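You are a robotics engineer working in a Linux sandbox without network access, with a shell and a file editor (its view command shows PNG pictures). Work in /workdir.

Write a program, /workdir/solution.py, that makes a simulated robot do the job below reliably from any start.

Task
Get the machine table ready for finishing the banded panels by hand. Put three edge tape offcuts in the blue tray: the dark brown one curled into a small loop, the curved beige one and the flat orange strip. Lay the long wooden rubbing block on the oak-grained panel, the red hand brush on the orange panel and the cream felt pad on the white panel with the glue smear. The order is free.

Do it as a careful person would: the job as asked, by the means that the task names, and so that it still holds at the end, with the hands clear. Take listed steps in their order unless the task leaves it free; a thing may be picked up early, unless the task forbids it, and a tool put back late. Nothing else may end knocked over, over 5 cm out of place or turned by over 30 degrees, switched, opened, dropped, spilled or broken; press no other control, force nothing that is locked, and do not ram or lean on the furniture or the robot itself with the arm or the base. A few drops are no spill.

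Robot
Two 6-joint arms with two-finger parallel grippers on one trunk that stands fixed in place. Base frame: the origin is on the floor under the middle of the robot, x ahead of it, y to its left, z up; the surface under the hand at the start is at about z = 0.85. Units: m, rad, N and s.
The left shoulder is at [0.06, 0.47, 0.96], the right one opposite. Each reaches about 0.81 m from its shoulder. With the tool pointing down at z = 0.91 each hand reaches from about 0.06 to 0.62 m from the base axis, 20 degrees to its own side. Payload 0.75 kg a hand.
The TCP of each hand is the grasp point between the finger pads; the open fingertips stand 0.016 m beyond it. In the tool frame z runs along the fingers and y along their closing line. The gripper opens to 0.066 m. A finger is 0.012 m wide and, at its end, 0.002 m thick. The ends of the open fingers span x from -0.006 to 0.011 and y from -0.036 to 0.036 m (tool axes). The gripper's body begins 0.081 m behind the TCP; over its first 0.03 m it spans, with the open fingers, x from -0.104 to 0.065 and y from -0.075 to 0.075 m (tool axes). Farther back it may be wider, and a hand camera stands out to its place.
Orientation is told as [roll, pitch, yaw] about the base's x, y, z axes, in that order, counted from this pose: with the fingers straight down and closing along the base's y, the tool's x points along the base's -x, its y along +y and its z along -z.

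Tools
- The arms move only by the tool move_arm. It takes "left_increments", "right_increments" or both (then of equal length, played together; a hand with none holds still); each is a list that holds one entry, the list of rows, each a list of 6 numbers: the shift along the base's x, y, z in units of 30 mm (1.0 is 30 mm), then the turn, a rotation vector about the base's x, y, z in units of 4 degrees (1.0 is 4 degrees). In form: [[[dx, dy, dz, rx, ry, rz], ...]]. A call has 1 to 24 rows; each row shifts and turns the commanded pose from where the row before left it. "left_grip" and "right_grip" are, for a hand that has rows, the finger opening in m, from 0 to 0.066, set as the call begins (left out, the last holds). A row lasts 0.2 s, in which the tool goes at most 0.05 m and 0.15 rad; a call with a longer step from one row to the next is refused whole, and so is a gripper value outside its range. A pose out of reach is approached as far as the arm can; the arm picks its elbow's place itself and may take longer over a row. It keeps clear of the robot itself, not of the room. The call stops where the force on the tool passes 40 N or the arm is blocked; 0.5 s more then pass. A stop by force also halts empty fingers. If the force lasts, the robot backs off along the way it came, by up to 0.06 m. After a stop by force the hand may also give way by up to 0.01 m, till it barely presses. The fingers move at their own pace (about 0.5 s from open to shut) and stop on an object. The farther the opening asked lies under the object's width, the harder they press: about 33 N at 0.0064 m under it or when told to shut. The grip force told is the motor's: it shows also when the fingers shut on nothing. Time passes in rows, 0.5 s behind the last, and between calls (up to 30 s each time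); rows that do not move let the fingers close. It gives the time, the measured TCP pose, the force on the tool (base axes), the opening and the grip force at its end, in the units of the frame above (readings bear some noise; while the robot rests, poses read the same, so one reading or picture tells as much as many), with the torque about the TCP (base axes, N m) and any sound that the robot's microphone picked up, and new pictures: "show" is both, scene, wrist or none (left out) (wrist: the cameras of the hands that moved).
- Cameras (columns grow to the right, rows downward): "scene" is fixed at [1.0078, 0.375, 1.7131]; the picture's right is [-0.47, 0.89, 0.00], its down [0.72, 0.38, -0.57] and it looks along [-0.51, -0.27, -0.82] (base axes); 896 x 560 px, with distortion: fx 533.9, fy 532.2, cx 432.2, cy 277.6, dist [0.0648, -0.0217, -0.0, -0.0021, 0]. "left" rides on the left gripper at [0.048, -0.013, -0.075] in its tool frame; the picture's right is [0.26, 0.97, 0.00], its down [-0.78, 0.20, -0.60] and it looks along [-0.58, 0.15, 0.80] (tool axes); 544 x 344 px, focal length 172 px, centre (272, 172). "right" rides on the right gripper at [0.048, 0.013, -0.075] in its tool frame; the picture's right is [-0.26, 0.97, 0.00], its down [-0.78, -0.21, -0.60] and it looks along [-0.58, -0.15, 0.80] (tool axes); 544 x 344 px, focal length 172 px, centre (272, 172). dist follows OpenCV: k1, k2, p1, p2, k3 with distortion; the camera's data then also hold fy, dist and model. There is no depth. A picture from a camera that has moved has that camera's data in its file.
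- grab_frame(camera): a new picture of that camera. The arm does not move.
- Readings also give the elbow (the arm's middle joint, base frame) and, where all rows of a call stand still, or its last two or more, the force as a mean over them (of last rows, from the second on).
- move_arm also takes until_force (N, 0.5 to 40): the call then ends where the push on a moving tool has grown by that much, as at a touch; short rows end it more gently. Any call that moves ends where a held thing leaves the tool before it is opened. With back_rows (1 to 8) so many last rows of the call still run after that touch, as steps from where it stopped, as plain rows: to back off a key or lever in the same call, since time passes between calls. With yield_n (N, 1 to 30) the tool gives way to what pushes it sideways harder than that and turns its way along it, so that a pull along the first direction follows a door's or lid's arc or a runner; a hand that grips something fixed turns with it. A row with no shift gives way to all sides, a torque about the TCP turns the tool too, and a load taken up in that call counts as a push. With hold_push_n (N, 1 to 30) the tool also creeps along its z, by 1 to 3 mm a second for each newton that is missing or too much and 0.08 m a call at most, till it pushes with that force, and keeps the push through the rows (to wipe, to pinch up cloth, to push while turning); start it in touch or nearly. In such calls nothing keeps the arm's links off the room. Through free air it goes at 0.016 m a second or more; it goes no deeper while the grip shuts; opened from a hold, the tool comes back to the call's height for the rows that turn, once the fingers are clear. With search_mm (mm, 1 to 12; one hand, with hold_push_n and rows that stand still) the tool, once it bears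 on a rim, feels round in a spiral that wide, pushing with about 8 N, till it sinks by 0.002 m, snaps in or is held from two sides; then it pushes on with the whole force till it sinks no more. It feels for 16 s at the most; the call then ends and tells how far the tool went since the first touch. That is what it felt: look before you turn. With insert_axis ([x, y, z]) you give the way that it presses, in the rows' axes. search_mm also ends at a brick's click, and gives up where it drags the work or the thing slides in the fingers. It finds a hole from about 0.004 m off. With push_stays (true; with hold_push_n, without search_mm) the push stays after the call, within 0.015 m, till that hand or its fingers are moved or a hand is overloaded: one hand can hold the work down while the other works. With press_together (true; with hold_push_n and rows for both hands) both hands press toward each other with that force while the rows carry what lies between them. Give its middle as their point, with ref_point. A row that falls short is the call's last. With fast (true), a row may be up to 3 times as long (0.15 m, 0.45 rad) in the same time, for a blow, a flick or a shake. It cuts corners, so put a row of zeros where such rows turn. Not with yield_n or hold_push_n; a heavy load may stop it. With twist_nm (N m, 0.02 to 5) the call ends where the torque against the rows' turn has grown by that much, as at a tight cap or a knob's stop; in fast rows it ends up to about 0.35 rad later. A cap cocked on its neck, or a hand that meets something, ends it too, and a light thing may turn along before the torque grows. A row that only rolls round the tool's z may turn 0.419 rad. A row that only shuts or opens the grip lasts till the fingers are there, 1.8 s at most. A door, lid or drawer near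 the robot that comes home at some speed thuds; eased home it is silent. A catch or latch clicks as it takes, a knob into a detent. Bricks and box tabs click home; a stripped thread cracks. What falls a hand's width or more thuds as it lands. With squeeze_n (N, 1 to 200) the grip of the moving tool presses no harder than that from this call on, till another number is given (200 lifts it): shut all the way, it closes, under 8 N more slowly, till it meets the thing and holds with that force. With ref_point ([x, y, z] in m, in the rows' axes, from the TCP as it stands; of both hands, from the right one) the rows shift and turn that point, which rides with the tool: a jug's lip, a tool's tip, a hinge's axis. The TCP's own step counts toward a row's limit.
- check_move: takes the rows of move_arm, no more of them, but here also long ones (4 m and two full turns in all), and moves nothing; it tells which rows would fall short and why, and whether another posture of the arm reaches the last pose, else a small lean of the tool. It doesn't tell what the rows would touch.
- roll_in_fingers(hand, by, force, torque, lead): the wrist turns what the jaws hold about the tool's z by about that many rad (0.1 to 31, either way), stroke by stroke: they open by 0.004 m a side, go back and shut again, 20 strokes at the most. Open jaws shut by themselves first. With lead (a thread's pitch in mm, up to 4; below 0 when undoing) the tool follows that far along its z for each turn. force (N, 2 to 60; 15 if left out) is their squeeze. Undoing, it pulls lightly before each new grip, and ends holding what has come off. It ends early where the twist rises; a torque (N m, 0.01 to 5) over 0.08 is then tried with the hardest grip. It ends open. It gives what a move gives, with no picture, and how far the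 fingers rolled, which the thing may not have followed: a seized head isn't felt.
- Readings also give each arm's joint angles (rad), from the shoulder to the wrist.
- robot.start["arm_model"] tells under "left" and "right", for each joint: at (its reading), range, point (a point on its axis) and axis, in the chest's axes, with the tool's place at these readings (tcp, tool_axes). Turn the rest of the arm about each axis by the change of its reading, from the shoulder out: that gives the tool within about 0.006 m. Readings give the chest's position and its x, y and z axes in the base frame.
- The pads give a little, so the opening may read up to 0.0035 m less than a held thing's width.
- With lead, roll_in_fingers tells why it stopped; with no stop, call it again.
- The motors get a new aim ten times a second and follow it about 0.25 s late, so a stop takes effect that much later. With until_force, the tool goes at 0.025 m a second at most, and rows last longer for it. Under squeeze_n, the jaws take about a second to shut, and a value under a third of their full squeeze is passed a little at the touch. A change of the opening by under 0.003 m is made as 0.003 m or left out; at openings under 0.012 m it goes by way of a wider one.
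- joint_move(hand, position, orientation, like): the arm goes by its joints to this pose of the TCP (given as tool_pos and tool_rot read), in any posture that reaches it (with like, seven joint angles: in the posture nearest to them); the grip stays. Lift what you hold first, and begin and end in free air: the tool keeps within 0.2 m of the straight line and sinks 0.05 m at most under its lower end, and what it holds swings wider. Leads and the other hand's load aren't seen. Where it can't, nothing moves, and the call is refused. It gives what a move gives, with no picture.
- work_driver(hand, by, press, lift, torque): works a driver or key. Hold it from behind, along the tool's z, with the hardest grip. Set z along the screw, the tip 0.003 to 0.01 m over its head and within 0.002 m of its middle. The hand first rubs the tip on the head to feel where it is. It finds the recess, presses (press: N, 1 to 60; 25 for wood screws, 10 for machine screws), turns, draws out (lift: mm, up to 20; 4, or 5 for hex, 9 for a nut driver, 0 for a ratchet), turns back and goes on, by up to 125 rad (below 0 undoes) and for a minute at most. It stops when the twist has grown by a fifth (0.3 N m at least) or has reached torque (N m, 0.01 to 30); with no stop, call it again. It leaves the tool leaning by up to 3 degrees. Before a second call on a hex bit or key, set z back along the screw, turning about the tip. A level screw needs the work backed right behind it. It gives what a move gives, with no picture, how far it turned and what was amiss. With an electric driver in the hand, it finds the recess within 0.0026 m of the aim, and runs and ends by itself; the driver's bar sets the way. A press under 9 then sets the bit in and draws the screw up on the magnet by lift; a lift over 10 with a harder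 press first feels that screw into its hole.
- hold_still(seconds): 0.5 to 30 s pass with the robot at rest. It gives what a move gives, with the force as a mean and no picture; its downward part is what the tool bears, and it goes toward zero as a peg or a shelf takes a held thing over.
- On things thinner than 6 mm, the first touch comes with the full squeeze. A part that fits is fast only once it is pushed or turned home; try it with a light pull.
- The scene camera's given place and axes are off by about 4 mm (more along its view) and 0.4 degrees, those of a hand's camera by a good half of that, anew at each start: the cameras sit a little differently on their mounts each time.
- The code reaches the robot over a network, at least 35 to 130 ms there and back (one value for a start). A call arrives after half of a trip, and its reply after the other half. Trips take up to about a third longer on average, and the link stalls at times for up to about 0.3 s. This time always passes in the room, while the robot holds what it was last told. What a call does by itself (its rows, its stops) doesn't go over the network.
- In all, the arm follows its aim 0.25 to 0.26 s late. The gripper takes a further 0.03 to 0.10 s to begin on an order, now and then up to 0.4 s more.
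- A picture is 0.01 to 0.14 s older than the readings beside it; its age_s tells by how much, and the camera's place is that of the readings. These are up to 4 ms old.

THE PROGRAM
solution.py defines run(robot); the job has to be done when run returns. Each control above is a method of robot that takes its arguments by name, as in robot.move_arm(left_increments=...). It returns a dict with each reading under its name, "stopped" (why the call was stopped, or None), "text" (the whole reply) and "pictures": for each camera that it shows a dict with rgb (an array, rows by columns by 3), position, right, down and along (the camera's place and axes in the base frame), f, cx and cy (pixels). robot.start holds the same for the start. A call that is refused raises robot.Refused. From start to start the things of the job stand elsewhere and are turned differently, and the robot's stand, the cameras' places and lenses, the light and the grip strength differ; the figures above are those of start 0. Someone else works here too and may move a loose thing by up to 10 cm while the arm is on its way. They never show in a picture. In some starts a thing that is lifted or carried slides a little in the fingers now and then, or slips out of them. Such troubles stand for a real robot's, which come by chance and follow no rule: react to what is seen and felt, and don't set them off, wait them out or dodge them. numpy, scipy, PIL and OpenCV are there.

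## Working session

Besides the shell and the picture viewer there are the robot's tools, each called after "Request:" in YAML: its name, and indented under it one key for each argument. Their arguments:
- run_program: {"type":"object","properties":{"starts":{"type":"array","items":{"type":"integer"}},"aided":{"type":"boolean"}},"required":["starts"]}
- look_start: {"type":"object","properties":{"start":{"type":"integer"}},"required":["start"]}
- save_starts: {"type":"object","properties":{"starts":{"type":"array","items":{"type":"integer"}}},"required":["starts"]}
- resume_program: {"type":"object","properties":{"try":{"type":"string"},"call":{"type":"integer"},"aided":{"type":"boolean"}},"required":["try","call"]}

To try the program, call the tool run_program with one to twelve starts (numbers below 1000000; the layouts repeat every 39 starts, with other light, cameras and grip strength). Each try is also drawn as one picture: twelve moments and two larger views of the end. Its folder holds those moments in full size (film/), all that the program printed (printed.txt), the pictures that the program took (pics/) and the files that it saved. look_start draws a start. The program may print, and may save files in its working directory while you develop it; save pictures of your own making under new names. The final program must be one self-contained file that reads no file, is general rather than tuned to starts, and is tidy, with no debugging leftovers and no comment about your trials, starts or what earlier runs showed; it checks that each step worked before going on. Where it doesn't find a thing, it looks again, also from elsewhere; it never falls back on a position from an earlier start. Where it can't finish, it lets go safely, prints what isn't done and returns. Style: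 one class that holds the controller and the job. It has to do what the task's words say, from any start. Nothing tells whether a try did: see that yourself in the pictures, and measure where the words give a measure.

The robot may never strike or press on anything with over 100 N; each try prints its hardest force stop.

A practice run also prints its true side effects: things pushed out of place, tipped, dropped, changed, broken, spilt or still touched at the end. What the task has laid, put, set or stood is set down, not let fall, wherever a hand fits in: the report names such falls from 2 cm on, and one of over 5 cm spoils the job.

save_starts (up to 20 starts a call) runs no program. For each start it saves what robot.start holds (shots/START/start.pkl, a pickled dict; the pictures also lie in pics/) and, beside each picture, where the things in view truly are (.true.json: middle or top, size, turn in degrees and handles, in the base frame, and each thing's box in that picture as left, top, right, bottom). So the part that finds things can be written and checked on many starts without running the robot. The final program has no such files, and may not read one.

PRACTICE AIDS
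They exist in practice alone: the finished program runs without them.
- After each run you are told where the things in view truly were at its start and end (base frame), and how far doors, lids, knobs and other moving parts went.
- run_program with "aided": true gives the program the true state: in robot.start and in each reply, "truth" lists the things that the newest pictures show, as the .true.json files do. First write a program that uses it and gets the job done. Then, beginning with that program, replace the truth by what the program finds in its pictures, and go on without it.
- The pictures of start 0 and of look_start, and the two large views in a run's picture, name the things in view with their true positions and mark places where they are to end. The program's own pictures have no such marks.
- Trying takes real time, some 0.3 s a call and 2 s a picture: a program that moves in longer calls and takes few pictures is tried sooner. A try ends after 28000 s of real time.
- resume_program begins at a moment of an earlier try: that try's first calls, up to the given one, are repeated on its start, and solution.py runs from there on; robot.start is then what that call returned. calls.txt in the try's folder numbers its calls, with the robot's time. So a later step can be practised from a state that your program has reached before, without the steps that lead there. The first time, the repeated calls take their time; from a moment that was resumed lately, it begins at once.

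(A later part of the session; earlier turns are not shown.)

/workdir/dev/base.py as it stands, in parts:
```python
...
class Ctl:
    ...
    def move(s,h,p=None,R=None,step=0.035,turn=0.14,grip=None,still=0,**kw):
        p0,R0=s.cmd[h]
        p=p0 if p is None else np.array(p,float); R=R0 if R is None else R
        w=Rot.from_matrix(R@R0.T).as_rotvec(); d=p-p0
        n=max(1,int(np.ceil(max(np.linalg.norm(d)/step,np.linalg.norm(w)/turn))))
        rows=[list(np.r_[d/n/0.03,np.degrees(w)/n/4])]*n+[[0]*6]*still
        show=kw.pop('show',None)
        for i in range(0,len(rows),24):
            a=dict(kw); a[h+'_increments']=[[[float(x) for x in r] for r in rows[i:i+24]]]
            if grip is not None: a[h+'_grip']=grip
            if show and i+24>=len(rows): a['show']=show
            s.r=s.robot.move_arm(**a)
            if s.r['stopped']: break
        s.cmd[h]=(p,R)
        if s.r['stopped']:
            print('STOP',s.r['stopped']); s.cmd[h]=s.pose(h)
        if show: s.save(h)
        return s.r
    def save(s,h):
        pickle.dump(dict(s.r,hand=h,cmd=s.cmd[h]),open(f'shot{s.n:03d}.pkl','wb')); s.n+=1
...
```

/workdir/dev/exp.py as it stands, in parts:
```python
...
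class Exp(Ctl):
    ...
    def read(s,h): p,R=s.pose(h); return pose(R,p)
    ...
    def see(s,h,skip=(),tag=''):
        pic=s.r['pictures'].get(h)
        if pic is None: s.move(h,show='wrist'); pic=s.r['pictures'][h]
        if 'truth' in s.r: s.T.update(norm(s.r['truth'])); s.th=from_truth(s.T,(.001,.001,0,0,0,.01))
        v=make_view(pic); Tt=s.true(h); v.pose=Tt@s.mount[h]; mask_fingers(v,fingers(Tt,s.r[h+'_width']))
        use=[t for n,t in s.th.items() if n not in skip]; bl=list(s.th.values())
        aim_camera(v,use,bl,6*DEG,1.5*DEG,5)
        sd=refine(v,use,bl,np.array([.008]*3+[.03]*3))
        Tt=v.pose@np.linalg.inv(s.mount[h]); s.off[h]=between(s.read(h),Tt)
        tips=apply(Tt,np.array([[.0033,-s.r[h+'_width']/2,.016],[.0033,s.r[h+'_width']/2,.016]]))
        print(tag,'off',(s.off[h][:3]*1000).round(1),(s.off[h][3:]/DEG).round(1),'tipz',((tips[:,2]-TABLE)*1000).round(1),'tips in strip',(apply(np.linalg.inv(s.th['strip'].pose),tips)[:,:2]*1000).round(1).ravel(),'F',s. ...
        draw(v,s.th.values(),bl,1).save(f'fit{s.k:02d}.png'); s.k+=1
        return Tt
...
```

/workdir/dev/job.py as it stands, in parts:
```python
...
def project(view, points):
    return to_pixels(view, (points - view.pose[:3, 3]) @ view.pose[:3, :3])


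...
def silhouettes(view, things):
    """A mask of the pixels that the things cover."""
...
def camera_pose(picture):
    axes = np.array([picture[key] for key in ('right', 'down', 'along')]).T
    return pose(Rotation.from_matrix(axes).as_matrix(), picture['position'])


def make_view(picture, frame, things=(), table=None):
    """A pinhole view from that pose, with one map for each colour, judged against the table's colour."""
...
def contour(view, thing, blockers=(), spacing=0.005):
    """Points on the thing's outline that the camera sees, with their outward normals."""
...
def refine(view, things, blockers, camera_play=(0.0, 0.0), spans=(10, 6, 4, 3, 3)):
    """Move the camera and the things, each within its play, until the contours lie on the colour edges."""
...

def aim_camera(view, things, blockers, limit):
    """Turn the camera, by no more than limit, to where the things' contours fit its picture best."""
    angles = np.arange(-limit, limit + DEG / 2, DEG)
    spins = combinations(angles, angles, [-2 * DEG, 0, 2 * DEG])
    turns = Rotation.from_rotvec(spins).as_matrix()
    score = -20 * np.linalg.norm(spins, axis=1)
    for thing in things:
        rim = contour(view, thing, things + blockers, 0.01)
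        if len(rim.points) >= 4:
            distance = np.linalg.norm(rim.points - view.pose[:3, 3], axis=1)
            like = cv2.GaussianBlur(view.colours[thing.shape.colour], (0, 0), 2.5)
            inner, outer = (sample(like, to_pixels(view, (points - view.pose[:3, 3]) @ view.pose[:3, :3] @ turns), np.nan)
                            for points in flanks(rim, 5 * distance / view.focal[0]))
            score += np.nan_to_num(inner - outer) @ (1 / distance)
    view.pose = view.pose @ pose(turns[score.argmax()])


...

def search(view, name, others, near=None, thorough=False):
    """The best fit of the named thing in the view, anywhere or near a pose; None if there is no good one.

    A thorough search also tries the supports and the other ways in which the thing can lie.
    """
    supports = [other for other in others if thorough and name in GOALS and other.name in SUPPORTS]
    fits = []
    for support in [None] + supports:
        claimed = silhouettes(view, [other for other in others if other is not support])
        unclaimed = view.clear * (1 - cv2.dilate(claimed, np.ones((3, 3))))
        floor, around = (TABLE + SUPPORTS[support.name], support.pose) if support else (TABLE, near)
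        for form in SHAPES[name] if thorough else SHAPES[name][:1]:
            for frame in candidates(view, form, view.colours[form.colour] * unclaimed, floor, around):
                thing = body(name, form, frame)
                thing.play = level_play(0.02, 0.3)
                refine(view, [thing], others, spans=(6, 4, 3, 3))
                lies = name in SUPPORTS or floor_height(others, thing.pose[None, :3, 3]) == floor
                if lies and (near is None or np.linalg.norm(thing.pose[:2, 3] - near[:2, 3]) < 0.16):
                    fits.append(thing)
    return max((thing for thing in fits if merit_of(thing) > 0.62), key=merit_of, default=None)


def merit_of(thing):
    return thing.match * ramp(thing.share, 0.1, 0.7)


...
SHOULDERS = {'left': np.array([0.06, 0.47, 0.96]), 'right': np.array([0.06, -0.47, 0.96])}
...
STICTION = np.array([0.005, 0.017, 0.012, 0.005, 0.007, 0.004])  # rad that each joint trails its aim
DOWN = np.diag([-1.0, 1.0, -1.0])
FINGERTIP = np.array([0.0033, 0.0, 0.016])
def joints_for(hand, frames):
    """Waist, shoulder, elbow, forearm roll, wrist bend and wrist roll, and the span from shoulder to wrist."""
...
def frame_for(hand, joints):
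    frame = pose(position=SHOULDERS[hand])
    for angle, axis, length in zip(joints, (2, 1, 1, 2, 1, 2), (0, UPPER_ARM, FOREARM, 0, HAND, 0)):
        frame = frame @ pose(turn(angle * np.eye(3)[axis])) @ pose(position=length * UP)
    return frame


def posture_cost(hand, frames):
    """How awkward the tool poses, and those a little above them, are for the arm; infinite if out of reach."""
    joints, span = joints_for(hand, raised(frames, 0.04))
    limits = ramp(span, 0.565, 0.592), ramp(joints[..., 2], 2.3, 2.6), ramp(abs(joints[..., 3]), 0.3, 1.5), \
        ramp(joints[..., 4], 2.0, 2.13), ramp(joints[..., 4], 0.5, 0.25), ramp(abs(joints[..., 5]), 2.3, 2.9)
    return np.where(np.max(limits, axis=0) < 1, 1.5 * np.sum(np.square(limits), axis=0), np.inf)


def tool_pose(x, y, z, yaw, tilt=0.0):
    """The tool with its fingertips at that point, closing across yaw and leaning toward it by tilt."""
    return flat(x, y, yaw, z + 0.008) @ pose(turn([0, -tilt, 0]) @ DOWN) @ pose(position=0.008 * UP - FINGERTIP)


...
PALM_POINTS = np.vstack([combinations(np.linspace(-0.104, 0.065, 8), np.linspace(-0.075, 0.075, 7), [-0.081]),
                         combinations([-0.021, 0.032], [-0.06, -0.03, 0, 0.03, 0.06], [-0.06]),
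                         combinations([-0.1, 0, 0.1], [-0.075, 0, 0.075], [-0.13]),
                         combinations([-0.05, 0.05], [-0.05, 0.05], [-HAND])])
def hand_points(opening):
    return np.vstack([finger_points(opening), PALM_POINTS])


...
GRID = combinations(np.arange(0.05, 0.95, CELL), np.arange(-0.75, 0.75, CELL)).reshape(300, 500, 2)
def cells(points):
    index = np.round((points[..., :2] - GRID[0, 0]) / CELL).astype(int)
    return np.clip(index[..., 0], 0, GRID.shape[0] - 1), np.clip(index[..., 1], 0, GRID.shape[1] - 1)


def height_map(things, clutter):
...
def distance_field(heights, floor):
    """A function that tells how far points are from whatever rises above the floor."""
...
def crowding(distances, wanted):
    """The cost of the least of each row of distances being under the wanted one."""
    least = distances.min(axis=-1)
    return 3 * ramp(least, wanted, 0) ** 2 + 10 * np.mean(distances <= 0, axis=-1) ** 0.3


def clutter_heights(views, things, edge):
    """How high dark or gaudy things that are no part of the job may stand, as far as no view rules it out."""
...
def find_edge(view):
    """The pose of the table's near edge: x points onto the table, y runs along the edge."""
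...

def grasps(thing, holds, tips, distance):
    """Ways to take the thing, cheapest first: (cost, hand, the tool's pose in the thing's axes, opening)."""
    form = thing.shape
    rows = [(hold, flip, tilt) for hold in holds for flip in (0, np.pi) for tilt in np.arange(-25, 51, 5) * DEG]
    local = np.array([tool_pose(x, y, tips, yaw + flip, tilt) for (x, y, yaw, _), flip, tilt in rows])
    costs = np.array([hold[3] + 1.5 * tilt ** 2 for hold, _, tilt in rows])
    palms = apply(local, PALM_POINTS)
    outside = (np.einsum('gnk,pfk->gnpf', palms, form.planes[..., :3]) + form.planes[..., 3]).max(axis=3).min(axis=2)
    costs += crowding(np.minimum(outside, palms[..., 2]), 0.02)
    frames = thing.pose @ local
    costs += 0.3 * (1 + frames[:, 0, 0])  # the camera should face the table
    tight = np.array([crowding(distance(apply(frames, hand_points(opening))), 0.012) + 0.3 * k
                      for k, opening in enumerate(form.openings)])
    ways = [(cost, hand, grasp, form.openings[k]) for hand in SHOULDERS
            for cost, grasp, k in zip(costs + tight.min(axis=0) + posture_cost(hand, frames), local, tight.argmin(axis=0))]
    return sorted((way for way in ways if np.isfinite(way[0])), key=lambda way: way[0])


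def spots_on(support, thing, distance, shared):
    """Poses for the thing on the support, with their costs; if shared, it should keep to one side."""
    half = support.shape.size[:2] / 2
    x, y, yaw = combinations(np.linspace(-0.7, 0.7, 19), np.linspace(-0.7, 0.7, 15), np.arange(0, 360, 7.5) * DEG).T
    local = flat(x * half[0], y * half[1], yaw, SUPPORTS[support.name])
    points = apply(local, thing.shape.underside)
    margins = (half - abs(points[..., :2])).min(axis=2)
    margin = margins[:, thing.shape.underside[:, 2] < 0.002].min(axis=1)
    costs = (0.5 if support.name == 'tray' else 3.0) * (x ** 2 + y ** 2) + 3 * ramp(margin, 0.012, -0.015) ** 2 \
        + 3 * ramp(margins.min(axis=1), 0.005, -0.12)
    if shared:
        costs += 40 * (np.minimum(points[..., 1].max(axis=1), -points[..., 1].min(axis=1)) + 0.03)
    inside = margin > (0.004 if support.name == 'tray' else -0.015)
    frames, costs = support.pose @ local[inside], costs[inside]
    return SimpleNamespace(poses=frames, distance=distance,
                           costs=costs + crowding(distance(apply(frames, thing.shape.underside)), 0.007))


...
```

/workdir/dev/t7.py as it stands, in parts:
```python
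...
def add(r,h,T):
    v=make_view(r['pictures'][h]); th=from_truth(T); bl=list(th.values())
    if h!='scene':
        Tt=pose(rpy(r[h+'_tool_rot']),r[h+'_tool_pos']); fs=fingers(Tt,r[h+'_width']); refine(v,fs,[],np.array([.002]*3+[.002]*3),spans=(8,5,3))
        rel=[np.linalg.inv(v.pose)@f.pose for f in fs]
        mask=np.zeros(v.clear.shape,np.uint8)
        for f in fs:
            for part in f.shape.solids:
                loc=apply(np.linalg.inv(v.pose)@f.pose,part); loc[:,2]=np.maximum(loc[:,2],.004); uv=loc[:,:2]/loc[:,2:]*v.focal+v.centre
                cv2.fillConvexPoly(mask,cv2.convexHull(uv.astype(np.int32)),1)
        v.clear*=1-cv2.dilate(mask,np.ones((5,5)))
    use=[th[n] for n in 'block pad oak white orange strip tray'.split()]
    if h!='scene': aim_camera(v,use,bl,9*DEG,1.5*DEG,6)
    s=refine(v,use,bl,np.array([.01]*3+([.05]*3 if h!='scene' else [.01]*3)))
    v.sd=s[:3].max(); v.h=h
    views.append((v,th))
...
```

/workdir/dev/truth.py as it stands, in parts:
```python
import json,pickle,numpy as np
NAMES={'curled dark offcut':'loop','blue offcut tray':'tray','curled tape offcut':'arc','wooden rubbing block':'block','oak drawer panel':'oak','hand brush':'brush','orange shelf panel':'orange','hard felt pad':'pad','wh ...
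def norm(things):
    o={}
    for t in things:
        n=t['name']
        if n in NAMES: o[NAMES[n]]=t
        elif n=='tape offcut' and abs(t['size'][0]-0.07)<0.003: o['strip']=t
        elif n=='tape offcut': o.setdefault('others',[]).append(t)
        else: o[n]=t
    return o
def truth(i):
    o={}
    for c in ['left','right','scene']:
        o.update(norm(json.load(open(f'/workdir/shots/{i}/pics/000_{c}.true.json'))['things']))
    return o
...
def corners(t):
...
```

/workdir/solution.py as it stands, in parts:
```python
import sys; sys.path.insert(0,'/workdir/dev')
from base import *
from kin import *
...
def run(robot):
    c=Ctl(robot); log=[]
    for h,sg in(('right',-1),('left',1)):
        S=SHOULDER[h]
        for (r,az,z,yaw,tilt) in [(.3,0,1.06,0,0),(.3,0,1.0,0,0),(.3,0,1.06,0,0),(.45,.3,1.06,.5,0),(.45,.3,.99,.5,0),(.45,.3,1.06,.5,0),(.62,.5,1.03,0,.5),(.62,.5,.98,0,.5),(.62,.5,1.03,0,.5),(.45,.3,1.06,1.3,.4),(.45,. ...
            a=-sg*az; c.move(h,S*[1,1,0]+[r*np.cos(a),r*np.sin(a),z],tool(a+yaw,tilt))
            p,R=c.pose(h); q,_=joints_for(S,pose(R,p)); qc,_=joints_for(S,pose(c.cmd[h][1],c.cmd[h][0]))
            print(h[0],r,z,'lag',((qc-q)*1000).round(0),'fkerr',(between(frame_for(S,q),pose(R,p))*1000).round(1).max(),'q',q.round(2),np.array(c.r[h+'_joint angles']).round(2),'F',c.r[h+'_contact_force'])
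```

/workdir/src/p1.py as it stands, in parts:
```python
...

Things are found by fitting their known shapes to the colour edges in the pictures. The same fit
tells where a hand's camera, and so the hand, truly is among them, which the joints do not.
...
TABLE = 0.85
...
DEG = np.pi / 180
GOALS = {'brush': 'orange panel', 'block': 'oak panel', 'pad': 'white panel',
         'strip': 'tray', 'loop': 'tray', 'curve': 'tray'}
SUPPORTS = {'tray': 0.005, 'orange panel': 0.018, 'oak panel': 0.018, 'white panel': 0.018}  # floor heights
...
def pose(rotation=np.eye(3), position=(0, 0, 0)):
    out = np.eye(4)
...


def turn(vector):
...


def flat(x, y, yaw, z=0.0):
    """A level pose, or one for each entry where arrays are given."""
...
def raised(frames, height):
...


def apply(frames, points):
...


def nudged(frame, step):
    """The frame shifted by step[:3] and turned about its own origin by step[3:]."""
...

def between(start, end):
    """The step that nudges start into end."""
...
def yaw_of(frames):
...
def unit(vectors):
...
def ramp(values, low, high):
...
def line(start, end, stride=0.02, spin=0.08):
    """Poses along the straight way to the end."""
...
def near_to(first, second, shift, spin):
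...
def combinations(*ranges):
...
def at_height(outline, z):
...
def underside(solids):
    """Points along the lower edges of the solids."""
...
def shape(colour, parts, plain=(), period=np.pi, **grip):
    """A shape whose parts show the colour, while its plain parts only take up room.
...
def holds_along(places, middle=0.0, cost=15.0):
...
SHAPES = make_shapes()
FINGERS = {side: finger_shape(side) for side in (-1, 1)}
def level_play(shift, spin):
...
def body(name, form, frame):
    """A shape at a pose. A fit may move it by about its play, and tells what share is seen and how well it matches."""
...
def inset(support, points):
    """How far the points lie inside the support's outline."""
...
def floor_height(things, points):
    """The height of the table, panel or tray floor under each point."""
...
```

View /workdir/view/p1.png

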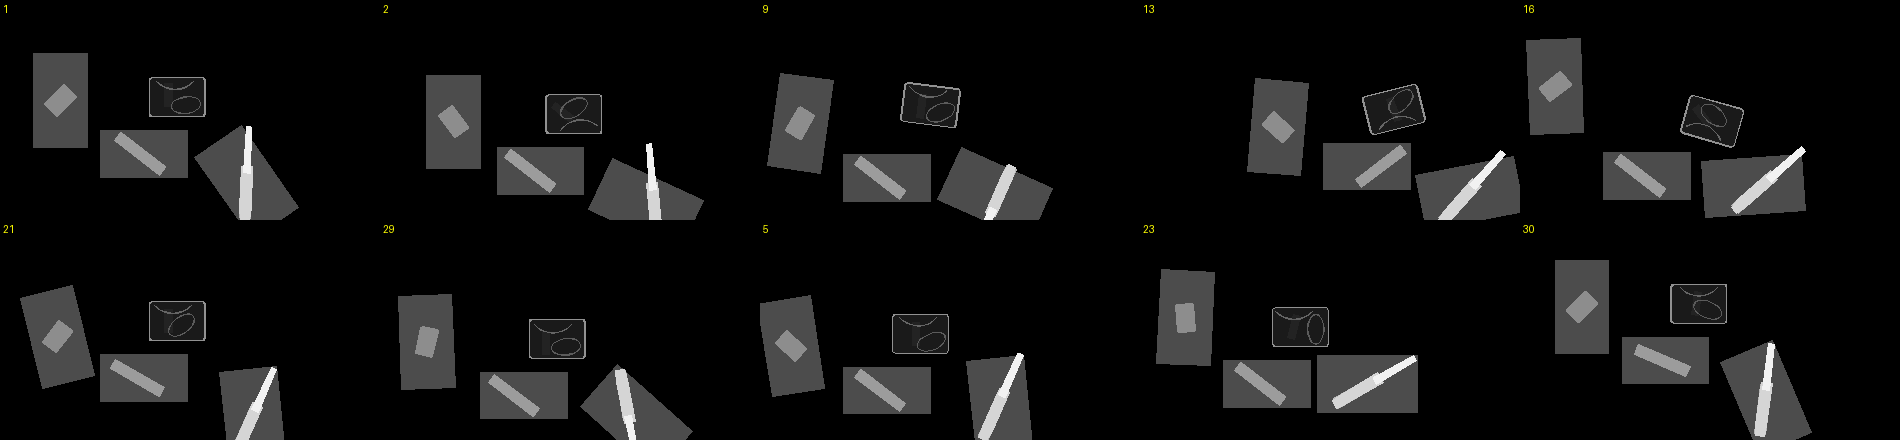

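```bash
cd /workdir/src && python3 - <<'EOF'
s=open('p4.py').read()
a=s.index("def spots_on(")
s=s[:a]+'''def spots_on(support, thing, heights, shared):
    """Poses for the thing on the support, with their costs; if shared, it should keep to one side."""
    half, floor = support.shape.size[:2] / 2, SUPPORTS[support.name]
    x, y, yaw = combinations(np.linspace(-0.7, 0.7, 19), np.linspace(-0.7, 0.7, 15), np.arange(0, 360, 7.5) * DEG).T
    local = flat(x * half[0], y * half[1], yaw, floor)
    points = apply(local, thing.shape.underside)
    margins = (half - abs(points[..., :2])).min(axis=2)
    margin = margins[:, thing.shape.underside[:, 2] < 0.002].min(axis=1)
    costs = (0.5 if support.name == 'tray' else 3.0) * (x ** 2 + y ** 2)
    costs += 3 * ramp(margin, 0.012, -0.015) ** 2 + 3 * ramp(margins.min(axis=1), 0.005, -0.12)
    if shared:
        costs += 40 * (np.minimum(points[..., 1].max(axis=1), -points[..., 1].min(axis=1)) + 0.03)
    inside = margin > (0.004 if support.name == 'tray' else -0.015)
    frames, distance = support.pose @ local[inside], distance_field(heights, TABLE + floor)
    costs = costs[inside] + crowding(distance(apply(frames, thing.shape.underside)), 0.007)
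    return SimpleNamespace(base=support, poses=frames, costs=costs, distance=distance)


def spots_on_table(edge, goal, thing, heights):
    """Free poses on the table from which to take the thing anew, best in front of its goal."""
    x, y, yaw = combinations(np.arange(0.06, 0.3, 0.02), np.arange(-0.3, 0.4, 0.02), np.arange(0, 360, 15) * DEG).T
    local, distance = flat(x, y, yaw), distance_field(heights, TABLE)
    points, frames = apply(local, thing.shape.underside), edge.pose @ local
    costs = 12 + 15 * np.hypot(x - 0.1, frames[:, 1, 3] - goal.pose[1, 3]) + 5 * (points[..., 0].min(axis=1) < 0.01)
    costs += 2 * crowding(distance(apply(edge.pose, points)), 0.02)
    return SimpleNamespace(base=edge, poses=frames, costs=costs, distance=distance)


def spot_costs(hand, tools, opening, spots, start):
    """The cost of each spot, given the tool's pose there and where it comes from."""
    turning = abs(joints_for(hand, tools)[0][:, 5] - joints_for(hand, start)[0][5])
    costs = spots.costs + posture_cost(hand, tools) + 0.15 * turning + 0.2 * (1 + tools[:, 0, 0])
    costs += np.linalg.norm(tools[:, :2, 3] - start[:2, 3], axis=1)
    order = np.argsort(costs)
    costs[order[300:]] = np.inf
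    costs[order[:300]] += crowding(spots.distance(apply(tools[order[:300]], hand_points(opening))), 0.01)
    return costs


def plan_carry(thing, ways, choices):
    """The cheapest of the ways to take the thing, counting the best spot among the choices that it allows."""
    best = SimpleNamespace(cost=np.inf)
    for spots in choices:
        for way in ways:
            if way.cost + spots.costs.min() < best.cost:
                cost = way.cost + spot_costs(way.hand, spots.poses @ way.grasp, thing.shape.openings[-1], spots,
                                             thing.pose @ way.grasp).min()
                if cost < best.cost:
                    best = SimpleNamespace(cost=cost, way=way)
    return best


def plan_laying(held, tool, choices):
    """The best spot for a held thing: its base, and the thing's pose in the base's axes, pitched if need be."""
    best = SimpleNamespace(cost=np.inf)
    form, grasp = held.thing.shape, np.linalg.inv(held.grip)
    for spots in choices:
        for pitch in np.array([0, 4, -4, 8, -8, 15, -15, 25, -25, 40, -40, 60, -60]) * DEG:
            pitched = pose(turn(pitch * grasp[:3, 1]))
            lowest = apply(pitched, np.vstack(form.solids))[:, 2].min()
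            pitched = raised(pitched, -lowest)
            cost = 250 * max(-lowest, 0) + 5 * crowding(apply(pitched @ grasp, PALM_POINTS)[:, 2], 0.012)
            if cost + spots.costs.min() < best.cost:
                costs = cost + spot_costs(held.hand, spots.poses @ pitched @ grasp, form.openings[-1], spots, tool)
                if costs.min() < best.cost:
                    local = np.linalg.inv(spots.base.pose) @ spots.poses[costs.argmin()] @ pitched
                    best = SimpleNamespace(cost=costs.min(), base=spots.base, local=local)
    return best


def plan_slide(strip, edge, heights):
    """A way to take the strip by its trailing half, and the poses to slide it through till it overhangs the edge."""
    distance = distance_field(heights, TABLE)
    best = SimpleNamespace(cost=np.inf)
    exits = np.arange(-0.4, 0.4, 0.015)
    for way in grasps(strip, holds_along([-0.016, 0.016], cost=0), 0.0, distance)[:40]:
        if way.cost > best.cost:
            break
        ends = edge.pose @ flat(0.035 - OVERHANG, exits, 0 if way.grasp[0, 3] > 0 else np.pi)
        points = np.vstack([strip.shape.underside, apply(way.grasp, hand_points(0.03)[::2])])
        spin = between(strip.pose, ends[0])[5]
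        rolls = joints_for(way.hand, ends @ way.grasp)[0][:, 5] - joints_for(way.hand, strip.pose @ way.grasp)[0][5]
        costs = way.cost + posture_cost(way.hand, ends @ way.grasp) + 0.5 * abs(spin) + 9 * (abs(rolls + spin) > np.pi)
        costs += 3 * np.linalg.norm(ends[:, :2, 3] - strip.pose[:2, 3], axis=1)
        costs += crowding(distance(apply(ends, points)), 0.04)
        for k in np.argsort(costs)[:8]:
            for share, aside in combinations([0.25, 0.5, 0.75], [0, -0.03, 0.03, -0.07, 0.07]):
                x, y = strip.pose[:2, 3] + share * (ends[k, :2, 3] - strip.pose[:2, 3]) + (0, aside)
                via = flat(x, y, yaw_of(ends[k]), TABLE)
                path = np.array(line(strip.pose, via, 0.01, 0.15) + line(via, ends[k], 0.01))
                gaps = distance(apply(path, points))
                cost = costs[k] + 5 * abs(aside) + 0.5 * crowding(gaps, 0.02).sum()
                if cost < best.cost:
                    best = SimpleNamespace(cost=cost, way=way, stops=[via, ends[k]])
    return best


'''
s=s.replace('''"""Ways to take the thing, cheapest first: (cost, hand, the tool's pose in the thing's axes, opening)."""''','''"""Ways to take the thing, cheapest first; a way's grasp is the tool's pose in the thing's axes."""''')
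s=s.replace('''    ways = [(cost, hand, grasp, form.openings[k]) for hand in SHOULDERS
            for cost, grasp, k in zip(costs + tight.min(axis=0) + posture_cost(hand, frames), local, tight.argmin(axis=0))]
    return sorted((way for way in ways if np.isfinite(way[0])), key=lambda way: way[0])''','''    costs += tight.min(axis=0)
    ways = [SimpleNamespace(cost=cost, hand=hand, grasp=grasp, opening=form.openings[k]) for hand in SHOULDERS
            for cost, grasp, k in zip(costs + posture_cost(hand, frames), local, tight.argmin(axis=0))]
    return sorted((way for way in ways if np.isfinite(way.cost)), key=lambda way: way.cost)''')
s=s.replace('''def grasps(''','''OVERHANG = 0.022  # how far the flat strip is slid out over the table's edge


def grasps(''',1)
open('p4.py','w').write(s)
s=open('p1.py').read()
s=s.replace("'strip': 'tray', 'loop': 'tray', 'curve': 'tray'}","'strip': 'tray', 'curve': 'tray', 'loop': 'tray'}")
open('p1.py','w').write(s)
EOF
cat > p5.py <<'EOF'
# ---------------------------------------------------------------- the job

STILL = [0.0] * 6
ROW_UNITS = np.repeat([0.03, 4 * DEG], 3)
PARKING = {'left': tool_pose(0.3, 0.4, 1.06, -35 * DEG, 30 * DEG), 'right': tool_pose(0.3, -0.4, 1.06, 35 * DEG, 30 * DEG)}
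VIEWPOINTS = [(0.42, -0.2), (0.42, 0.15), (0.27, 0.05), (0.27, -0.2), (0.3, 0.35), (0.55, -0.3), (0.55, 0.3)]
WIDE_OPEN = 0.066
MOST_TRIES = 6


class Job:
    """The controller for both arms, and the job that it does with them.

    A step that does not work out raises RuntimeError; the job then looks round and plans anew.
    """

    def __init__(self, robot):
        self.robot, self.reply = robot, robot.start
        self.error = {hand: np.zeros(6) for hand in SHOULDERS}  # from the tool's read pose to its seen one
        self.lead = {hand: np.zeros(6) for hand in SHOULDERS}  # how far the aim runs ahead of each joint
        self.mounts, self.table_tints = {}, {}
        self.scene_camera = self.edge = self.held = None
        self.clutter = np.full(GRID.shape[:2], TABLE, np.float32)
        self.things, self.seen, self.laid = {}, set(), set()
        self.tries = dict.fromkeys(GOALS, 0)

    # ------------------------------------------------------------ moving

    def reading(self, hand):
        rotation = Rotation.from_euler('xyz', self.reply[hand + '_tool_rot']).as_matrix() @ DOWN
        return pose(rotation, self.reply[hand + '_tool_pos'])

    def tool(self, hand):
        return nudged(self.reading(hand), self.error[hand])

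    def width(self, hand):
        return self.reply[hand + '_width']

    def command(self, hand, rows, grip=None, **options):
        """Send rows of steps, in m and rad, and keep track of what the hand holds."""
        if grip is not None:
            options[hand + '_grip'] = float(min(grip, WIDE_OPEN))
        for first in range(0, len(rows), 24):
            options[hand + '_increments'] = [(np.array(rows[first:first + 24]) / ROW_UNITS).tolist()]
            try:
                self.reply = self.robot.move_arm(**options)
            except self.robot.Refused as refusal:
                raise RuntimeError(f'a move was refused: {refusal}') from refusal
            if self.held:
                self.held.thing.pose = self.tool(self.held.hand) @ self.held.grip
            if self.reply['stopped']:
                self.lead[hand] = np.zeros(6)
                if self.held and 'left the tool' in self.reply['stopped']:
                    self.forget_load()
                raise RuntimeError(self.reply['stopped'])

    def follow(self, hand, frames, **options):
        """Take the tool through the poses, each joint's aim leading it by its stiction."""
        joints = joints_for(hand, self.reading(hand))[0]
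        aim, rows = frame_for(hand, joints + self.lead[hand]), []
        for frame in frames:
            change = (joints_for(hand, nudged(frame, -self.error[hand]))[0] - joints + np.pi) % (2 * np.pi) - np.pi
            joints = joints + change
            self.lead[hand] = np.clip(self.lead[hand] + 8 * change, -STICTION, STICTION)
            for ahead in line(aim, frame_for(hand, joints + self.lead[hand]), 0.045, 0.14):
                rows.append(between(aim, ahead))
                aim = ahead
        self.command(hand, rows, **options)

    def settle(self, hand, target, rounds=4, shift=0.0015):
        """Go straight to the target and correct what is missing, but do not lean on what is touched."""
        for _ in range(rounds):
            self.follow(hand, line(self.tool(hand), target, 0.012, 0.06))
            if near_to(self.tool(hand), target, shift, 0.015) or self.reply[hand + '_contact_force'][2] > 14:
                break

    def rise(self, hand, height):
        self.settle(hand, raised(self.tool(hand), height), 2, 0.006)

    def travel(self, hand, target, opening=None):
        """Go over everything in the way to above the target: a load as low as is safe, an empty hand well clear."""
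        start = self.tool(hand)
        first, last = (joints_for(hand, nudged(frame, -self.error[hand]))[0] for frame in (start, target))
        count = int(max(abs(last - first) * [24, 16, 10, 9, 9, 9])) + 2
        frames = np.array([nudged(frame_for(hand, joints), self.error[hand]) for joints in np.linspace(first, last, count)])
        points = hand_points(self.width(hand) if opening is None else opening)
        if self.held:
            points = np.vstack([points, apply(self.held.grip, self.held.thing.shape.underside)])
        cloud = apply(frames, points)
        lowest = cloud[..., 2].min(axis=1)
        heights = cv2.dilate(height_map(self.resting(), self.clutter), np.ones((17, 17)))
        level = (lowest + (heights[cells(cloud)] - cloud[..., 2]).max(axis=1)).max() + 0.022
        if not self.held:
            level = max(level + 0.01, TABLE + 0.11)
        frames = raised(frames, np.maximum(level - lowest, 0))
        self.follow(hand, line(start, frames[0]) + list(frames[1:]), grip=opening)
        self.settle(hand, frames[-1], 1)

    def park(self, hand):
        if not near_to(self.tool(hand), PARKING[hand], 0.04, 0.2):
            self.travel(hand, PARKING[hand], WIDE_OPEN)

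    def make_way_for(self, hand):
        self.park('left' if hand == 'right' else 'right')

    # ------------------------------------------------------------ seeing

    def resting(self, but=None):
        return [thing for thing in self.things.values()
                if thing.name != but and not (self.held and thing is self.held.thing)]

    def fingers(self, hand, tool):
        return [body(f'finger {side}', FINGERS[side], tool @ pose(position=(0, side * self.width(hand) / 2, 0)))
                for side in FINGERS]

    def fit(self, view, camera_play):
        """Fit the camera and the resting things to the view, and look nearby for those that have moved."""
        things = self.resting()
        for second_round in (False, True):
            before = [thing.pose for thing in things]
            sharp = [np.linalg.norm(thing.pose[:3, 3] - view.pose[:3, 3]) < 0.003 * view.focal[0] for thing in things]
            for thing, is_sharp in zip(things, sharp):
                thing.play = is_sharp * (level_play(0.002, 0.012) if thing.name in SUPPORTS else level_play(0.005, 0.08))
            refine(view, things, [], camera_play, (14, 10, 6, 4, 3, 3))
            moved = False
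            for thing, frame, is_sharp in zip(things, before, sharp):
                if thing.match < 0.5:
                    thing.pose = frame
                if thing.match < 0.6 and thing.share > 0.3 and is_sharp and not second_round:
                    moved |= self.find(thing.name, view, thing.pose)
            if not moved:
                break
        self.seen |= {thing.name for thing in things if merit_of(thing) > 0.5}

    def find(self, name, view, near=None, thorough=False):
        found = search(view, name, self.resting(but=name), near, thorough)
        if found:
            vars(self.things.setdefault(name, found)).update(vars(found))
            self.seen.add(name)
        return bool(found)

    def overview(self):
        """Bring the things and the table's edge up to date with the fixed camera."""
        picture = self.robot.grab_frame(camera='scene')['pictures']['scene']
        if self.scene_camera is None:
            view = make_view(picture, camera_pose(picture))
            for name in list(SUPPORTS) + ['brush', 'block']:
                self.find(name, view)
            for thing in self.resting():
                thing.play = level_play(0.03, 0.05)
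            refine(view, self.resting(), [], (0.008, 0.01))
            self.scene_camera = view.pose
        view = make_view(picture, self.scene_camera, self.things.values())
        self.fit(view, (0.002, 0.002))
        self.scene_camera = view.pose
        self.edge = body('edge', None, find_edge(view))
        return view

    def look(self, hand, **options):
        """See with the hand's camera where the hand, the things round it and its load are."""
        self.command(hand, [STILL], show='wrist', **options)
        picture, reading, first = self.reply['pictures'][hand], self.reading(hand), hand not in self.mounts
        if first:
            view = make_view(picture, camera_pose(picture))
            refine(view, self.fingers(hand, reading), [], (0.002, 0.001), (8, 5, 3, 3))
            self.mounts[hand] = np.linalg.inv(reading) @ view.pose
        view = make_view(picture, self.tool(hand) @ self.mounts[hand], self.things.values(), self.table_tints.get(hand))
        self.table_tints[hand] = view.table
        unhidden = view.clear * (1 - cv2.dilate(silhouettes(view, self.fingers(hand, self.tool(hand))), np.ones((5, 5))))
        load = [self.held.thing] if self.held else []
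        view.clear = unhidden * (1 - cv2.dilate(silhouettes(view, load), np.ones((15, 15))))
        aim_camera(view, self.resting(), (8 if first else 5) * DEG)
        self.fit(view, (0.015, 0.03) if first else (0.005, 0.03))
        self.error[hand] = between(reading, view.pose @ np.linalg.inv(self.mounts[hand]))
        view.clear = unhidden
        if self.held:
            self.see_load(view)
        return view

    def see_load(self, view):
        """See how the held thing sits in the fingers: it can slide and swing between them."""
        thing, tool = self.held.thing, self.tool(self.held.hand)
        thing.pose = tool @ self.held.grip
        spins = tool[:3, :3] * (0.04, 0.15, 0.04)
        thing.play = np.block([[tool[:3, :3] * (0.006, 0.001, 0.005), np.cross(spins.T, thing.pose[:3, 3] - tool[:3, 3]).T],
                               [np.zeros((3, 3)), spins]])
        refine(view, [thing], [], spans=(20, 14, 10, 6, 4, 3, 3))
        if thing.match > 0.45:
            self.held.grip = np.linalg.inv(tool) @ thing.pose
        thing.pose = tool @ self.held.grip

    def survey(self):
        """Park both hands and find all things, looking from more places for those that stay unseen."""
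        first = not self.mounts
        self.seen = set()
        for hand in SHOULDERS:
            self.park(hand)
        views = [self.overview()]
        self.find_unseen(views)
        views += [self.look(hand) for hand in SHOULDERS]
        if first:
            self.align_to_hands(views)
        self.find_unseen(views[1:])
        self.clutter = clutter_heights(views, self.resting(), self.edge.pose)
        self.find_unseen(views, thorough=True)
        for x, y in [tuple(thing.pose[:2, 3]) for thing in self.resting() if thing.name not in self.seen] + VIEWPOINTS:
            if len(self.seen) < len(SHAPES):
                self.find_unseen([self.look_from_above(x, y)], thorough=True)

    def find_unseen(self, views, thorough=False):
        for name in SHAPES:
            for view in views:
                if name not in self.seen:
                    self.find(name, view, thorough=thorough)

    def look_from_above(self, x, y):
        hand = 'left' if y > 0 else 'right'
        away = np.array([x, y]) - SHOULDERS[hand][:2]
        x, y = SHOULDERS[hand][:2] + unit(away) * np.clip(np.linalg.norm(away) + 0.01, 0.3, 0.66)
        self.make_way_for(hand)
        self.travel(hand, tool_pose(x, y, TABLE + 0.14, np.arctan2(away[1], away[0]),
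                                    35 * DEG * ramp(np.linalg.norm(away), 0.4, 0.66)), WIDE_OPEN)
        return self.look(hand)

    def align_to_hands(self, views):
        """Shift all that was seen so that it agrees with the hands' readings, which are truer than the fixed camera."""
        shift = -np.mean(list(self.error.values()), axis=0) * (1, 1, 0, 0, 0, 0)
        for item in self.resting() + views + [self.edge]:
            item.pose = nudged(item.pose, shift)
        self.scene_camera = views[0].pose
        self.error = {hand: error + shift for hand, error in self.error.items()}

    # ------------------------------------------------------------ handling

    def choices(self, thing):
        """The spots on the thing's goal and, for when those are out of reach, on the table."""
        goal, heights = self.things[GOALS[thing.name]], height_map(self.resting(but=thing.name), self.clutter)
        shared = thing.name in ('curve', 'loop') and not self.laid & {'curve', 'loop'}
        return [spots_on(goal, thing, heights, shared), spots_on_table(self.edge, goal, thing, heights)]

    def plan(self, thing):
        """How to take the thing. The flat strip can only be taken where it overhangs, so it is first slid there."""
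        heights, holds = height_map(self.resting(but=thing.name), self.clutter), thing.shape.holds
        if thing.name == 'strip':
            holds = holds[apply(np.linalg.inv(self.edge.pose) @ thing.pose, at_height(holds[:, :2], 0))[:, 0] < -0.008]
            if not len(holds):
                return plan_slide(thing, self.edge, heights)
        ways = grasps(thing, holds, thing.shape.tips, distance_field(heights, thing.pose[2, 3]))
        return plan_carry(thing, ways, self.choices(thing))

    def reach_for(self, thing, way, short=0.0):
        """Bring the open fingers round the thing, correcting by sight on the way down."""
        hand, planned = way.hand, thing.pose
        self.make_way_for(hand)
        self.travel(hand, planned @ way.grasp, way.opening)
        above = thing.shape.size[2] + 0.016 - (way.grasp @ np.r_[FINGERTIP, 1])[2]
        for height in (above, above, short):
            self.look(hand)
            if thing.match < 0.5 or thing.share < 0.15:
                raise RuntimeError(f'the {thing.name} is not where it was seen')
            if not near_to(planned, thing.pose, 0.012, 0.2):
                raise RuntimeError(f'the {thing.name} has moved')
            if near_to(self.tool(hand), raised(thing.pose @ way.grasp, above), 0.004, 0.04):
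                height = short
            self.settle(hand, raised(thing.pose @ way.grasp, height))
            if height == short:
                break
        if not near_to(self.tool(hand), raised(thing.pose @ way.grasp, short), 0.006, 0.1):
            raise RuntimeError(f'the fingers did not get round the {thing.name}')

    def close_on(self, thing, way, opening, **options):
        """Shut the fingers, which brings the thing to the middle between them."""
        self.command(way.hand, [STILL] * 4, grip=opening, **options)
        if self.width(way.hand) < thing.shape.width - 0.004 or self.width(way.hand) < opening + 0.0005 > 0.01:
            raise RuntimeError(f'the fingers shut beside the {thing.name}')
        missed = np.linalg.inv(self.tool(way.hand)) @ thing.pose @ way.grasp
        grip = pose(position=missed[:3, 3] * (1, 0, 1)) @ np.linalg.inv(way.grasp)
        self.held = SimpleNamespace(hand=way.hand, thing=thing, grip=grip)
        self.laid.discard(thing.name)

    def forget_load(self):
        """The thing has left the fingers and should lie level below where it was."""
        thing, self.held = self.held.thing, None
        x, y = thing.pose[:2, 3]
        thing.pose = flat(x, y, yaw_of(thing.pose), floor_height(self.resting(), thing.pose[None, :3, 3])[0])

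    def release(self):
        hand, form = self.held.hand, self.held.thing.shape
        self.forget_load()
        self.command(hand, [STILL] * 3, grip=max(self.width(hand) + 0.012, 0.013))
        self.rise(hand, form.size[2] + 0.045)

    def put_down_here(self):
        """Lower the held thing on to whatever is under it, and let go."""
        hand, thing = self.held.hand, self.held.thing
        points = np.vstack([apply(thing.pose, thing.shape.underside), apply(self.tool(hand), hand_points(self.width(hand)))])
        gap = (points[:, 2] - height_map(self.resting(), self.clutter)[cells(points)]).min()
        self.settle(hand, raised(self.tool(hand), -max(gap, 0)))
        self.release()

    def pick(self, thing, way):
        self.reach_for(thing, way)
        self.close_on(thing, way, thing.shape.shut)
        self.rise(way.hand, 0.03)
        self.look(way.hand)
        if thing.match < 0.45 and thing.shape.width < 0.005:
            self.put_down_here()
            raise RuntimeError(f'the {thing.name} is not seen in the fingers')

    def lay(self):
        """Carry the held thing to its goal and set it down there."""
        hand, thing, grip = self.held.hand, self.held.thing, self.held.grip
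        spot = plan_laying(self.held, self.tool(hand), self.choices(thing))
        if not np.isfinite(spot.cost):
            self.put_down_here()
            raise RuntimeError(f'there is no place within reach for the {thing.name}')
        base, planned = spot.base, spot.base.pose
        self.travel(hand, planned @ spot.local @ np.linalg.inv(grip))
        for height in (0.014, -0.001):
            self.look(hand)
            if (base.share > 0.15 and base.match < 0.4) or not near_to(planned, base.pose, 0.012, 0.1):
                raise RuntimeError(f'the {base.name} has moved')
            if not near_to(grip, self.held.grip, 0.012, 0.15):
                raise RuntimeError(f'the {thing.name} has shifted in the fingers')
            target = base.pose @ spot.local @ np.linalg.inv(self.held.grip)
            self.settle(hand, raised(target, height))
        if not near_to(self.tool(hand), target, 0.01, 0.15):
            raise RuntimeError(f'the {thing.name} did not get down to its place')
        self.release()
        self.laid.add(thing.name)
        self.look(hand)
        if thing.match < 0.45:
            raise RuntimeError(f'the {thing.name} is not seen where it was laid')

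    def slide(self, strip, plan):
        """Guide the strip between the fingertips, which stay on the table, until it overhangs the edge."""
        hand, gently = plan.way.hand, {'hold_push_n': 5}
        self.reach_for(strip, plan.way, short=0.002)
        self.command(hand, [STILL] * 4, **gently)
        self.close_on(strip, plan.way, 0.0205, **gently)
        via, end = plan.stops
        try:
            for stop in [via, nudged(end, np.r_[0.025 * self.edge.pose[:3, 0], 0, 0, 0])] + 4 * [end]:
                step = between(strip.pose, stop) * (1, 1, 0, 0, 0, 1)
                if abs(step[0]) < 0.003 and abs(step[1]) < 0.01 and abs(step[5]) < 0.15:
                    continue
                frames = [self.tool(hand)] + [frame @ np.linalg.inv(self.held.grip)
                                              for frame in line(strip.pose, nudged(strip.pose, step), 0.01)]
                self.command(hand, [between(*pair) for pair in zip(frames, frames[1:])], **gently)
                self.look(hand, **gently)
                if strip.match < 0.45:
                    raise RuntimeError('the strip did not come along')
        finally:
            self.lead[hand] = np.zeros(6)
            if self.held:
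                self.release()
        self.look(hand)

    # ------------------------------------------------------------ the whole job

    def is_done(self, name):
        if name not in self.laid:
            return False
        thing, goal = self.things[name], self.things[GOALS[name]]
        foot = apply(thing.pose, thing.shape.underside[thing.shape.underside[:, 2] < 0.002])
        return inset(goal, foot).min() > (-0.004 if goal.name == 'tray' else -0.025)

    def open_steps(self):
        return [name for name in GOALS if name in self.things and GOALS[name] in self.things
                and not self.is_done(name) and self.tries[name] < MOST_TRIES]

    def next_step(self):
        """The first thing that is easy to get at, else the easiest; one that has failed often waits its turn."""
        self.overview()
        options = []
        for name in self.open_steps():
            plan = self.plan(self.things[name])
            options.append((plan.cost + 3 * max(self.tries[name] - 2, 0), name, plan))
            if options[-1][0] < 8:
                break
        return min(options, key=lambda option: option[0], default=(0, None, None))[1:]

    def work(self):
        """Do one step: lay what is held, or else slide or take the next thing."""
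        if self.held:
            name = self.held.thing.name
            self.tries[name] += 0.5
            self.lay() if self.tries[name] < MOST_TRIES + 2 else self.put_down_here()
            return
        name, plan = self.next_step()
        if name:
            self.tries[name] += 0.5
            if not np.isfinite(plan.cost):
                raise RuntimeError(f'the {name} is out of reach')
            if hasattr(plan, 'stops'):
                self.slide(self.things[name], plan)
            else:
                self.pick(self.things[name], plan.way)

    def recover(self):
        """Get clear after a step that failed, and see how things stand."""
        if self.held:
            self.rise(self.held.hand, 0.01)
            self.overview()
            self.look(self.held.hand)
            return
        self.lift_hands()
        self.survey()

    def lift_hands(self):
        for hand in SHOULDERS:
            if self.tool(hand)[2, 3] < TABLE + 0.11:
                self.command(hand, [STILL] * 3, grip=max(self.width(hand) + 0.008, 0.013))
                self.rise(hand, TABLE + 0.13 - self.tool(hand)[2, 3])

    def run(self):
        step = self.survey
        for _ in range(120):
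            try:
                step()
            except RuntimeError as trouble:
                print(f'Trying again: {trouble}.')
                step = self.recover
                continue
            if self.held or self.open_steps():
                step = self.work
            elif step == self.work:
                step = self.survey
            else:
                break
        self.finish()

    def finish(self):
        """Leave the hands empty and clear, and tell what is not done."""
        try:
            if self.held:
                self.put_down_here()
            self.lift_hands()
            for hand in SHOULDERS:
                self.park(hand)
        except RuntimeError as trouble:
            print(f'The hands could not be parked: {trouble}.')
        for name, goal in GOALS.items():
            if not self.is_done(name):
                print(f'Not done: the {name} has not been laid {"in" if goal == "tray" else "on"} the {goal}.')
            elif name not in self.seen:
                print(f'Not confirmed: the {name} was laid, but is not seen at the end.')
        if all(self.is_done(name) and name in self.seen for name in GOALS):
            print('Done: all six things are seen in their places.')


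def run(robot):
    Job(robot).run()
EOF
python3 - <<'EOF'
s=open('/workdir/src/p2.py').read()
s=s.replace("def aim_camera(view, things, blockers, limit):","def aim_camera(view, things, limit):").replace("rim = contour(view, thing, things + blockers, 0.01)","rim = contour(view, thing, things, 0.01)")
open('/workdir/src/p2.py','w').write(s)
EOF
cat > debug.py <<'EOF'


# ---------------------------------------------------------------- development logging (not in the final program)
import pickle, sys, time, copy
sys.path.insert(0, '/workdir/dev')
import truth as _truth
from PIL import Image
_REN = dict(orange='orange panel', oak='oak panel', white='white panel', arc='curve')
_log = open('log.txt', 'w')
def _p(*a): print(*a, file=_log, flush=True)
def _f(v, k=1000, d=1): return '[' + ' '.join(f'{x * k:.{d}f}' for x in v) + ']'
def _e(e): return _f(e[:3]) + _f(e[3:], 1 / DEG)
def _draw(view, things, name):
    im = np.clip(view.rgb, 0, 255).astype(np.uint8).copy()
    for t in things:
        rim = contour(view, t, list(things), 0.004)
        for u in project(view, rim.points): cv2.circle(im, tuple(np.round(u * 8).astype(int)), 5, (0, 255, 0), -1, cv2.LINE_AA, 3)
    Image.fromarray(im).save(name, quality=88)

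class Logged(Job):
    n = 0
    calls = 0
    def report(self, tag, view, truth=None, extra=()):
        o = ''
        T = {_REN.get(k, k): v for k, v in _truth.norm(truth).items()} if truth else {}
        for t in self.things.values():
            if t.share > .12:
                o += f' {t.name[:3]}:{t.match:.2f}/{t.share:.1f}'.replace('0.', '.')
                if t.name in T and t.name != 'curve':
                    d = np.hypot(*(np.array(T[t.name]['centre'][:2]) - (t.pose @ np.r_[0, 0, t.shape.size[2] / 2, 1])[:2])) * 1000
                    if d > 8: o += f'<{d:.0f}>'
        _p(f'  #{self.n} c{self.calls} {tag}{o}')
        _draw(view, list(self.things.values()) + list(extra), f'fit{self.n:03d}.jpg'); self.n += 1
    def command(self, hand, rows, grip=None, **options):
        self.calls += (len(rows) + 23) // 24
        try: super().command(hand, rows, grip, **options)
        finally:
            F = self.reply[hand + '_contact_force']
            if np.linalg.norm(F) > 22: _p('    force', F, 'c', self.calls)
    def overview(self):
        self.calls += 1
        v = super().overview(); self.report(f'scene edge {self.edge.pose[0, 3]:.4f} {yaw_of(self.edge.pose) / DEG:.1f}', v); return v
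    def look(self, hand, **o):
        state = copy.deepcopy({k: v for k, v in vars(self).items() if k not in ('robot', 'reply', 'clutter', 'things', 'held')})
        state['things'] = {n: (SHAPES[n].index(t.shape) if len(SHAPES[n]) == 1 else [s is t.shape for s in SHAPES[n]].index(True), t.pose) for n, t in self.things.items()}
        state['held'] = self.held and (self.held.hand, self.held.thing.name, self.held.grip)
        g = self.held and self.held.grip; e = self.error[hand].copy()
        try: v = super().look(hand, **o)
        finally:
            if self.reply.get('pictures'): pickle.dump((hand, state, self.reply), open(f'look{self.n:03d}.pkl', 'wb'))
        tag = f'{hand[0]} t{self.reply["clock"]:.0f} z{self.tool(hand)[2, 3]:.3f} err{_e(self.error[hand])} d{np.linalg.norm((self.error[hand] - e)[:3]) * 1000:.1f}'
        if self.held:
            a, b = np.linalg.inv(g), np.linalg.inv(self.held.grip); tag += f' dgrip{_e(between(a, b))} w{self.width(hand)}'
        self.report(tag, v, self.reply.get('truth'))
        if self.held and self.reply.get('truth'):
            T = {_REN.get(k, k): v for k, v in _truth.norm(self.reply['truth']).items()}.get(self.held.thing.name)
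            t = self.held.thing; z = apply(t.pose, np.vstack(t.shape.solids))[:, 2]
            if T: _p(f'      load true tilt {T["tilt"]} z {T["foot_top_z"]} | mine tilt {np.arccos(min(t.pose[2, 2], 1)) / DEG:.0f} z {z.min():.3f} {z.max():.3f}')
        return v
    def settle(self, hand, target, rounds=4, shift=0.0015):
        c = self.calls; super().settle(hand, target, rounds, shift)
        if rounds > 2: _p(f'    settle x{self.calls - c} miss{_e(between(target, self.tool(hand)))} F{self.reply[hand + "_contact_force"]}')
    def find(self, name, view, near=None, thorough=False):
        old = self.things[name].pose if name in self.things else None
        r = super().find(name, view, near, thorough)
        if old is not None or not r: _p('    find', name, 'near' if near is not None else '', 'thorough' if thorough else '', r, (_e(between(old, self.things[name].pose)) + f' {merit_of(self.things[name]):.2f}') if r else '')
        return r
    def plan(self, thing):
        p = super().plan(thing)
        if np.isfinite(p.cost):
            g = p.way.grasp; _p(f'PLAN {thing.name} c{self.calls} cost {p.cost:.1f} ({p.way.cost:.1f}) {p.way.hand} at {_f(g[:2, 3])} tilt {np.arctan2(-g[2, 0], -g[2, 2]) / DEG:.0f} open {p.way.opening}', [(_f(s[:2, 3]), round(yaw_of(s) / DEG)) for s in getattr(p, 'stops', [])] or '')
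        else: _p('PLAN', thing.name, 'none')
        return p
    def lay(self):
        _p('LAY', self.held.thing.name, 'c', self.calls); super().lay()
    def close_on(self, thing, way, opening, **o):
        try: super().close_on(thing, way, opening, **o)
        finally: _p('    closed', self.width(way.hand), self.reply[way.hand + '_finger_force'])
    def recover(self):
        _p('RECOVER c', self.calls, self.reply['stopped']); super().recover()
    def survey(self):
        _p('SURVEY'); super().survey()
        Image.fromarray(np.uint8(np.clip((height_map(self.resting(), self.clutter) - TABLE) / .18, 0, 1) ** .6 * 255)).save(f'map{self.n:03d}.png')


def run(robot):
    t0 = time.time(); Logged(robot).run(); _p('real time', round(time.time() - t0))
EOF
cat > build.sh <<'EOF'
#!/bin/sh
cd /workdir/src; cat p[0-9].py > ../dev/job.py
if [ "$1" = debug ]; then cat ../dev/job.py debug.py > ../solution.py; fi
if [ "$1" = final ]; then cp ../dev/job.py ../solution.py; fi
EOF
./build.sh debug; cd /workdir; python3 -c "import solution"; rm -f log.txt
```

```text
(no output)
```

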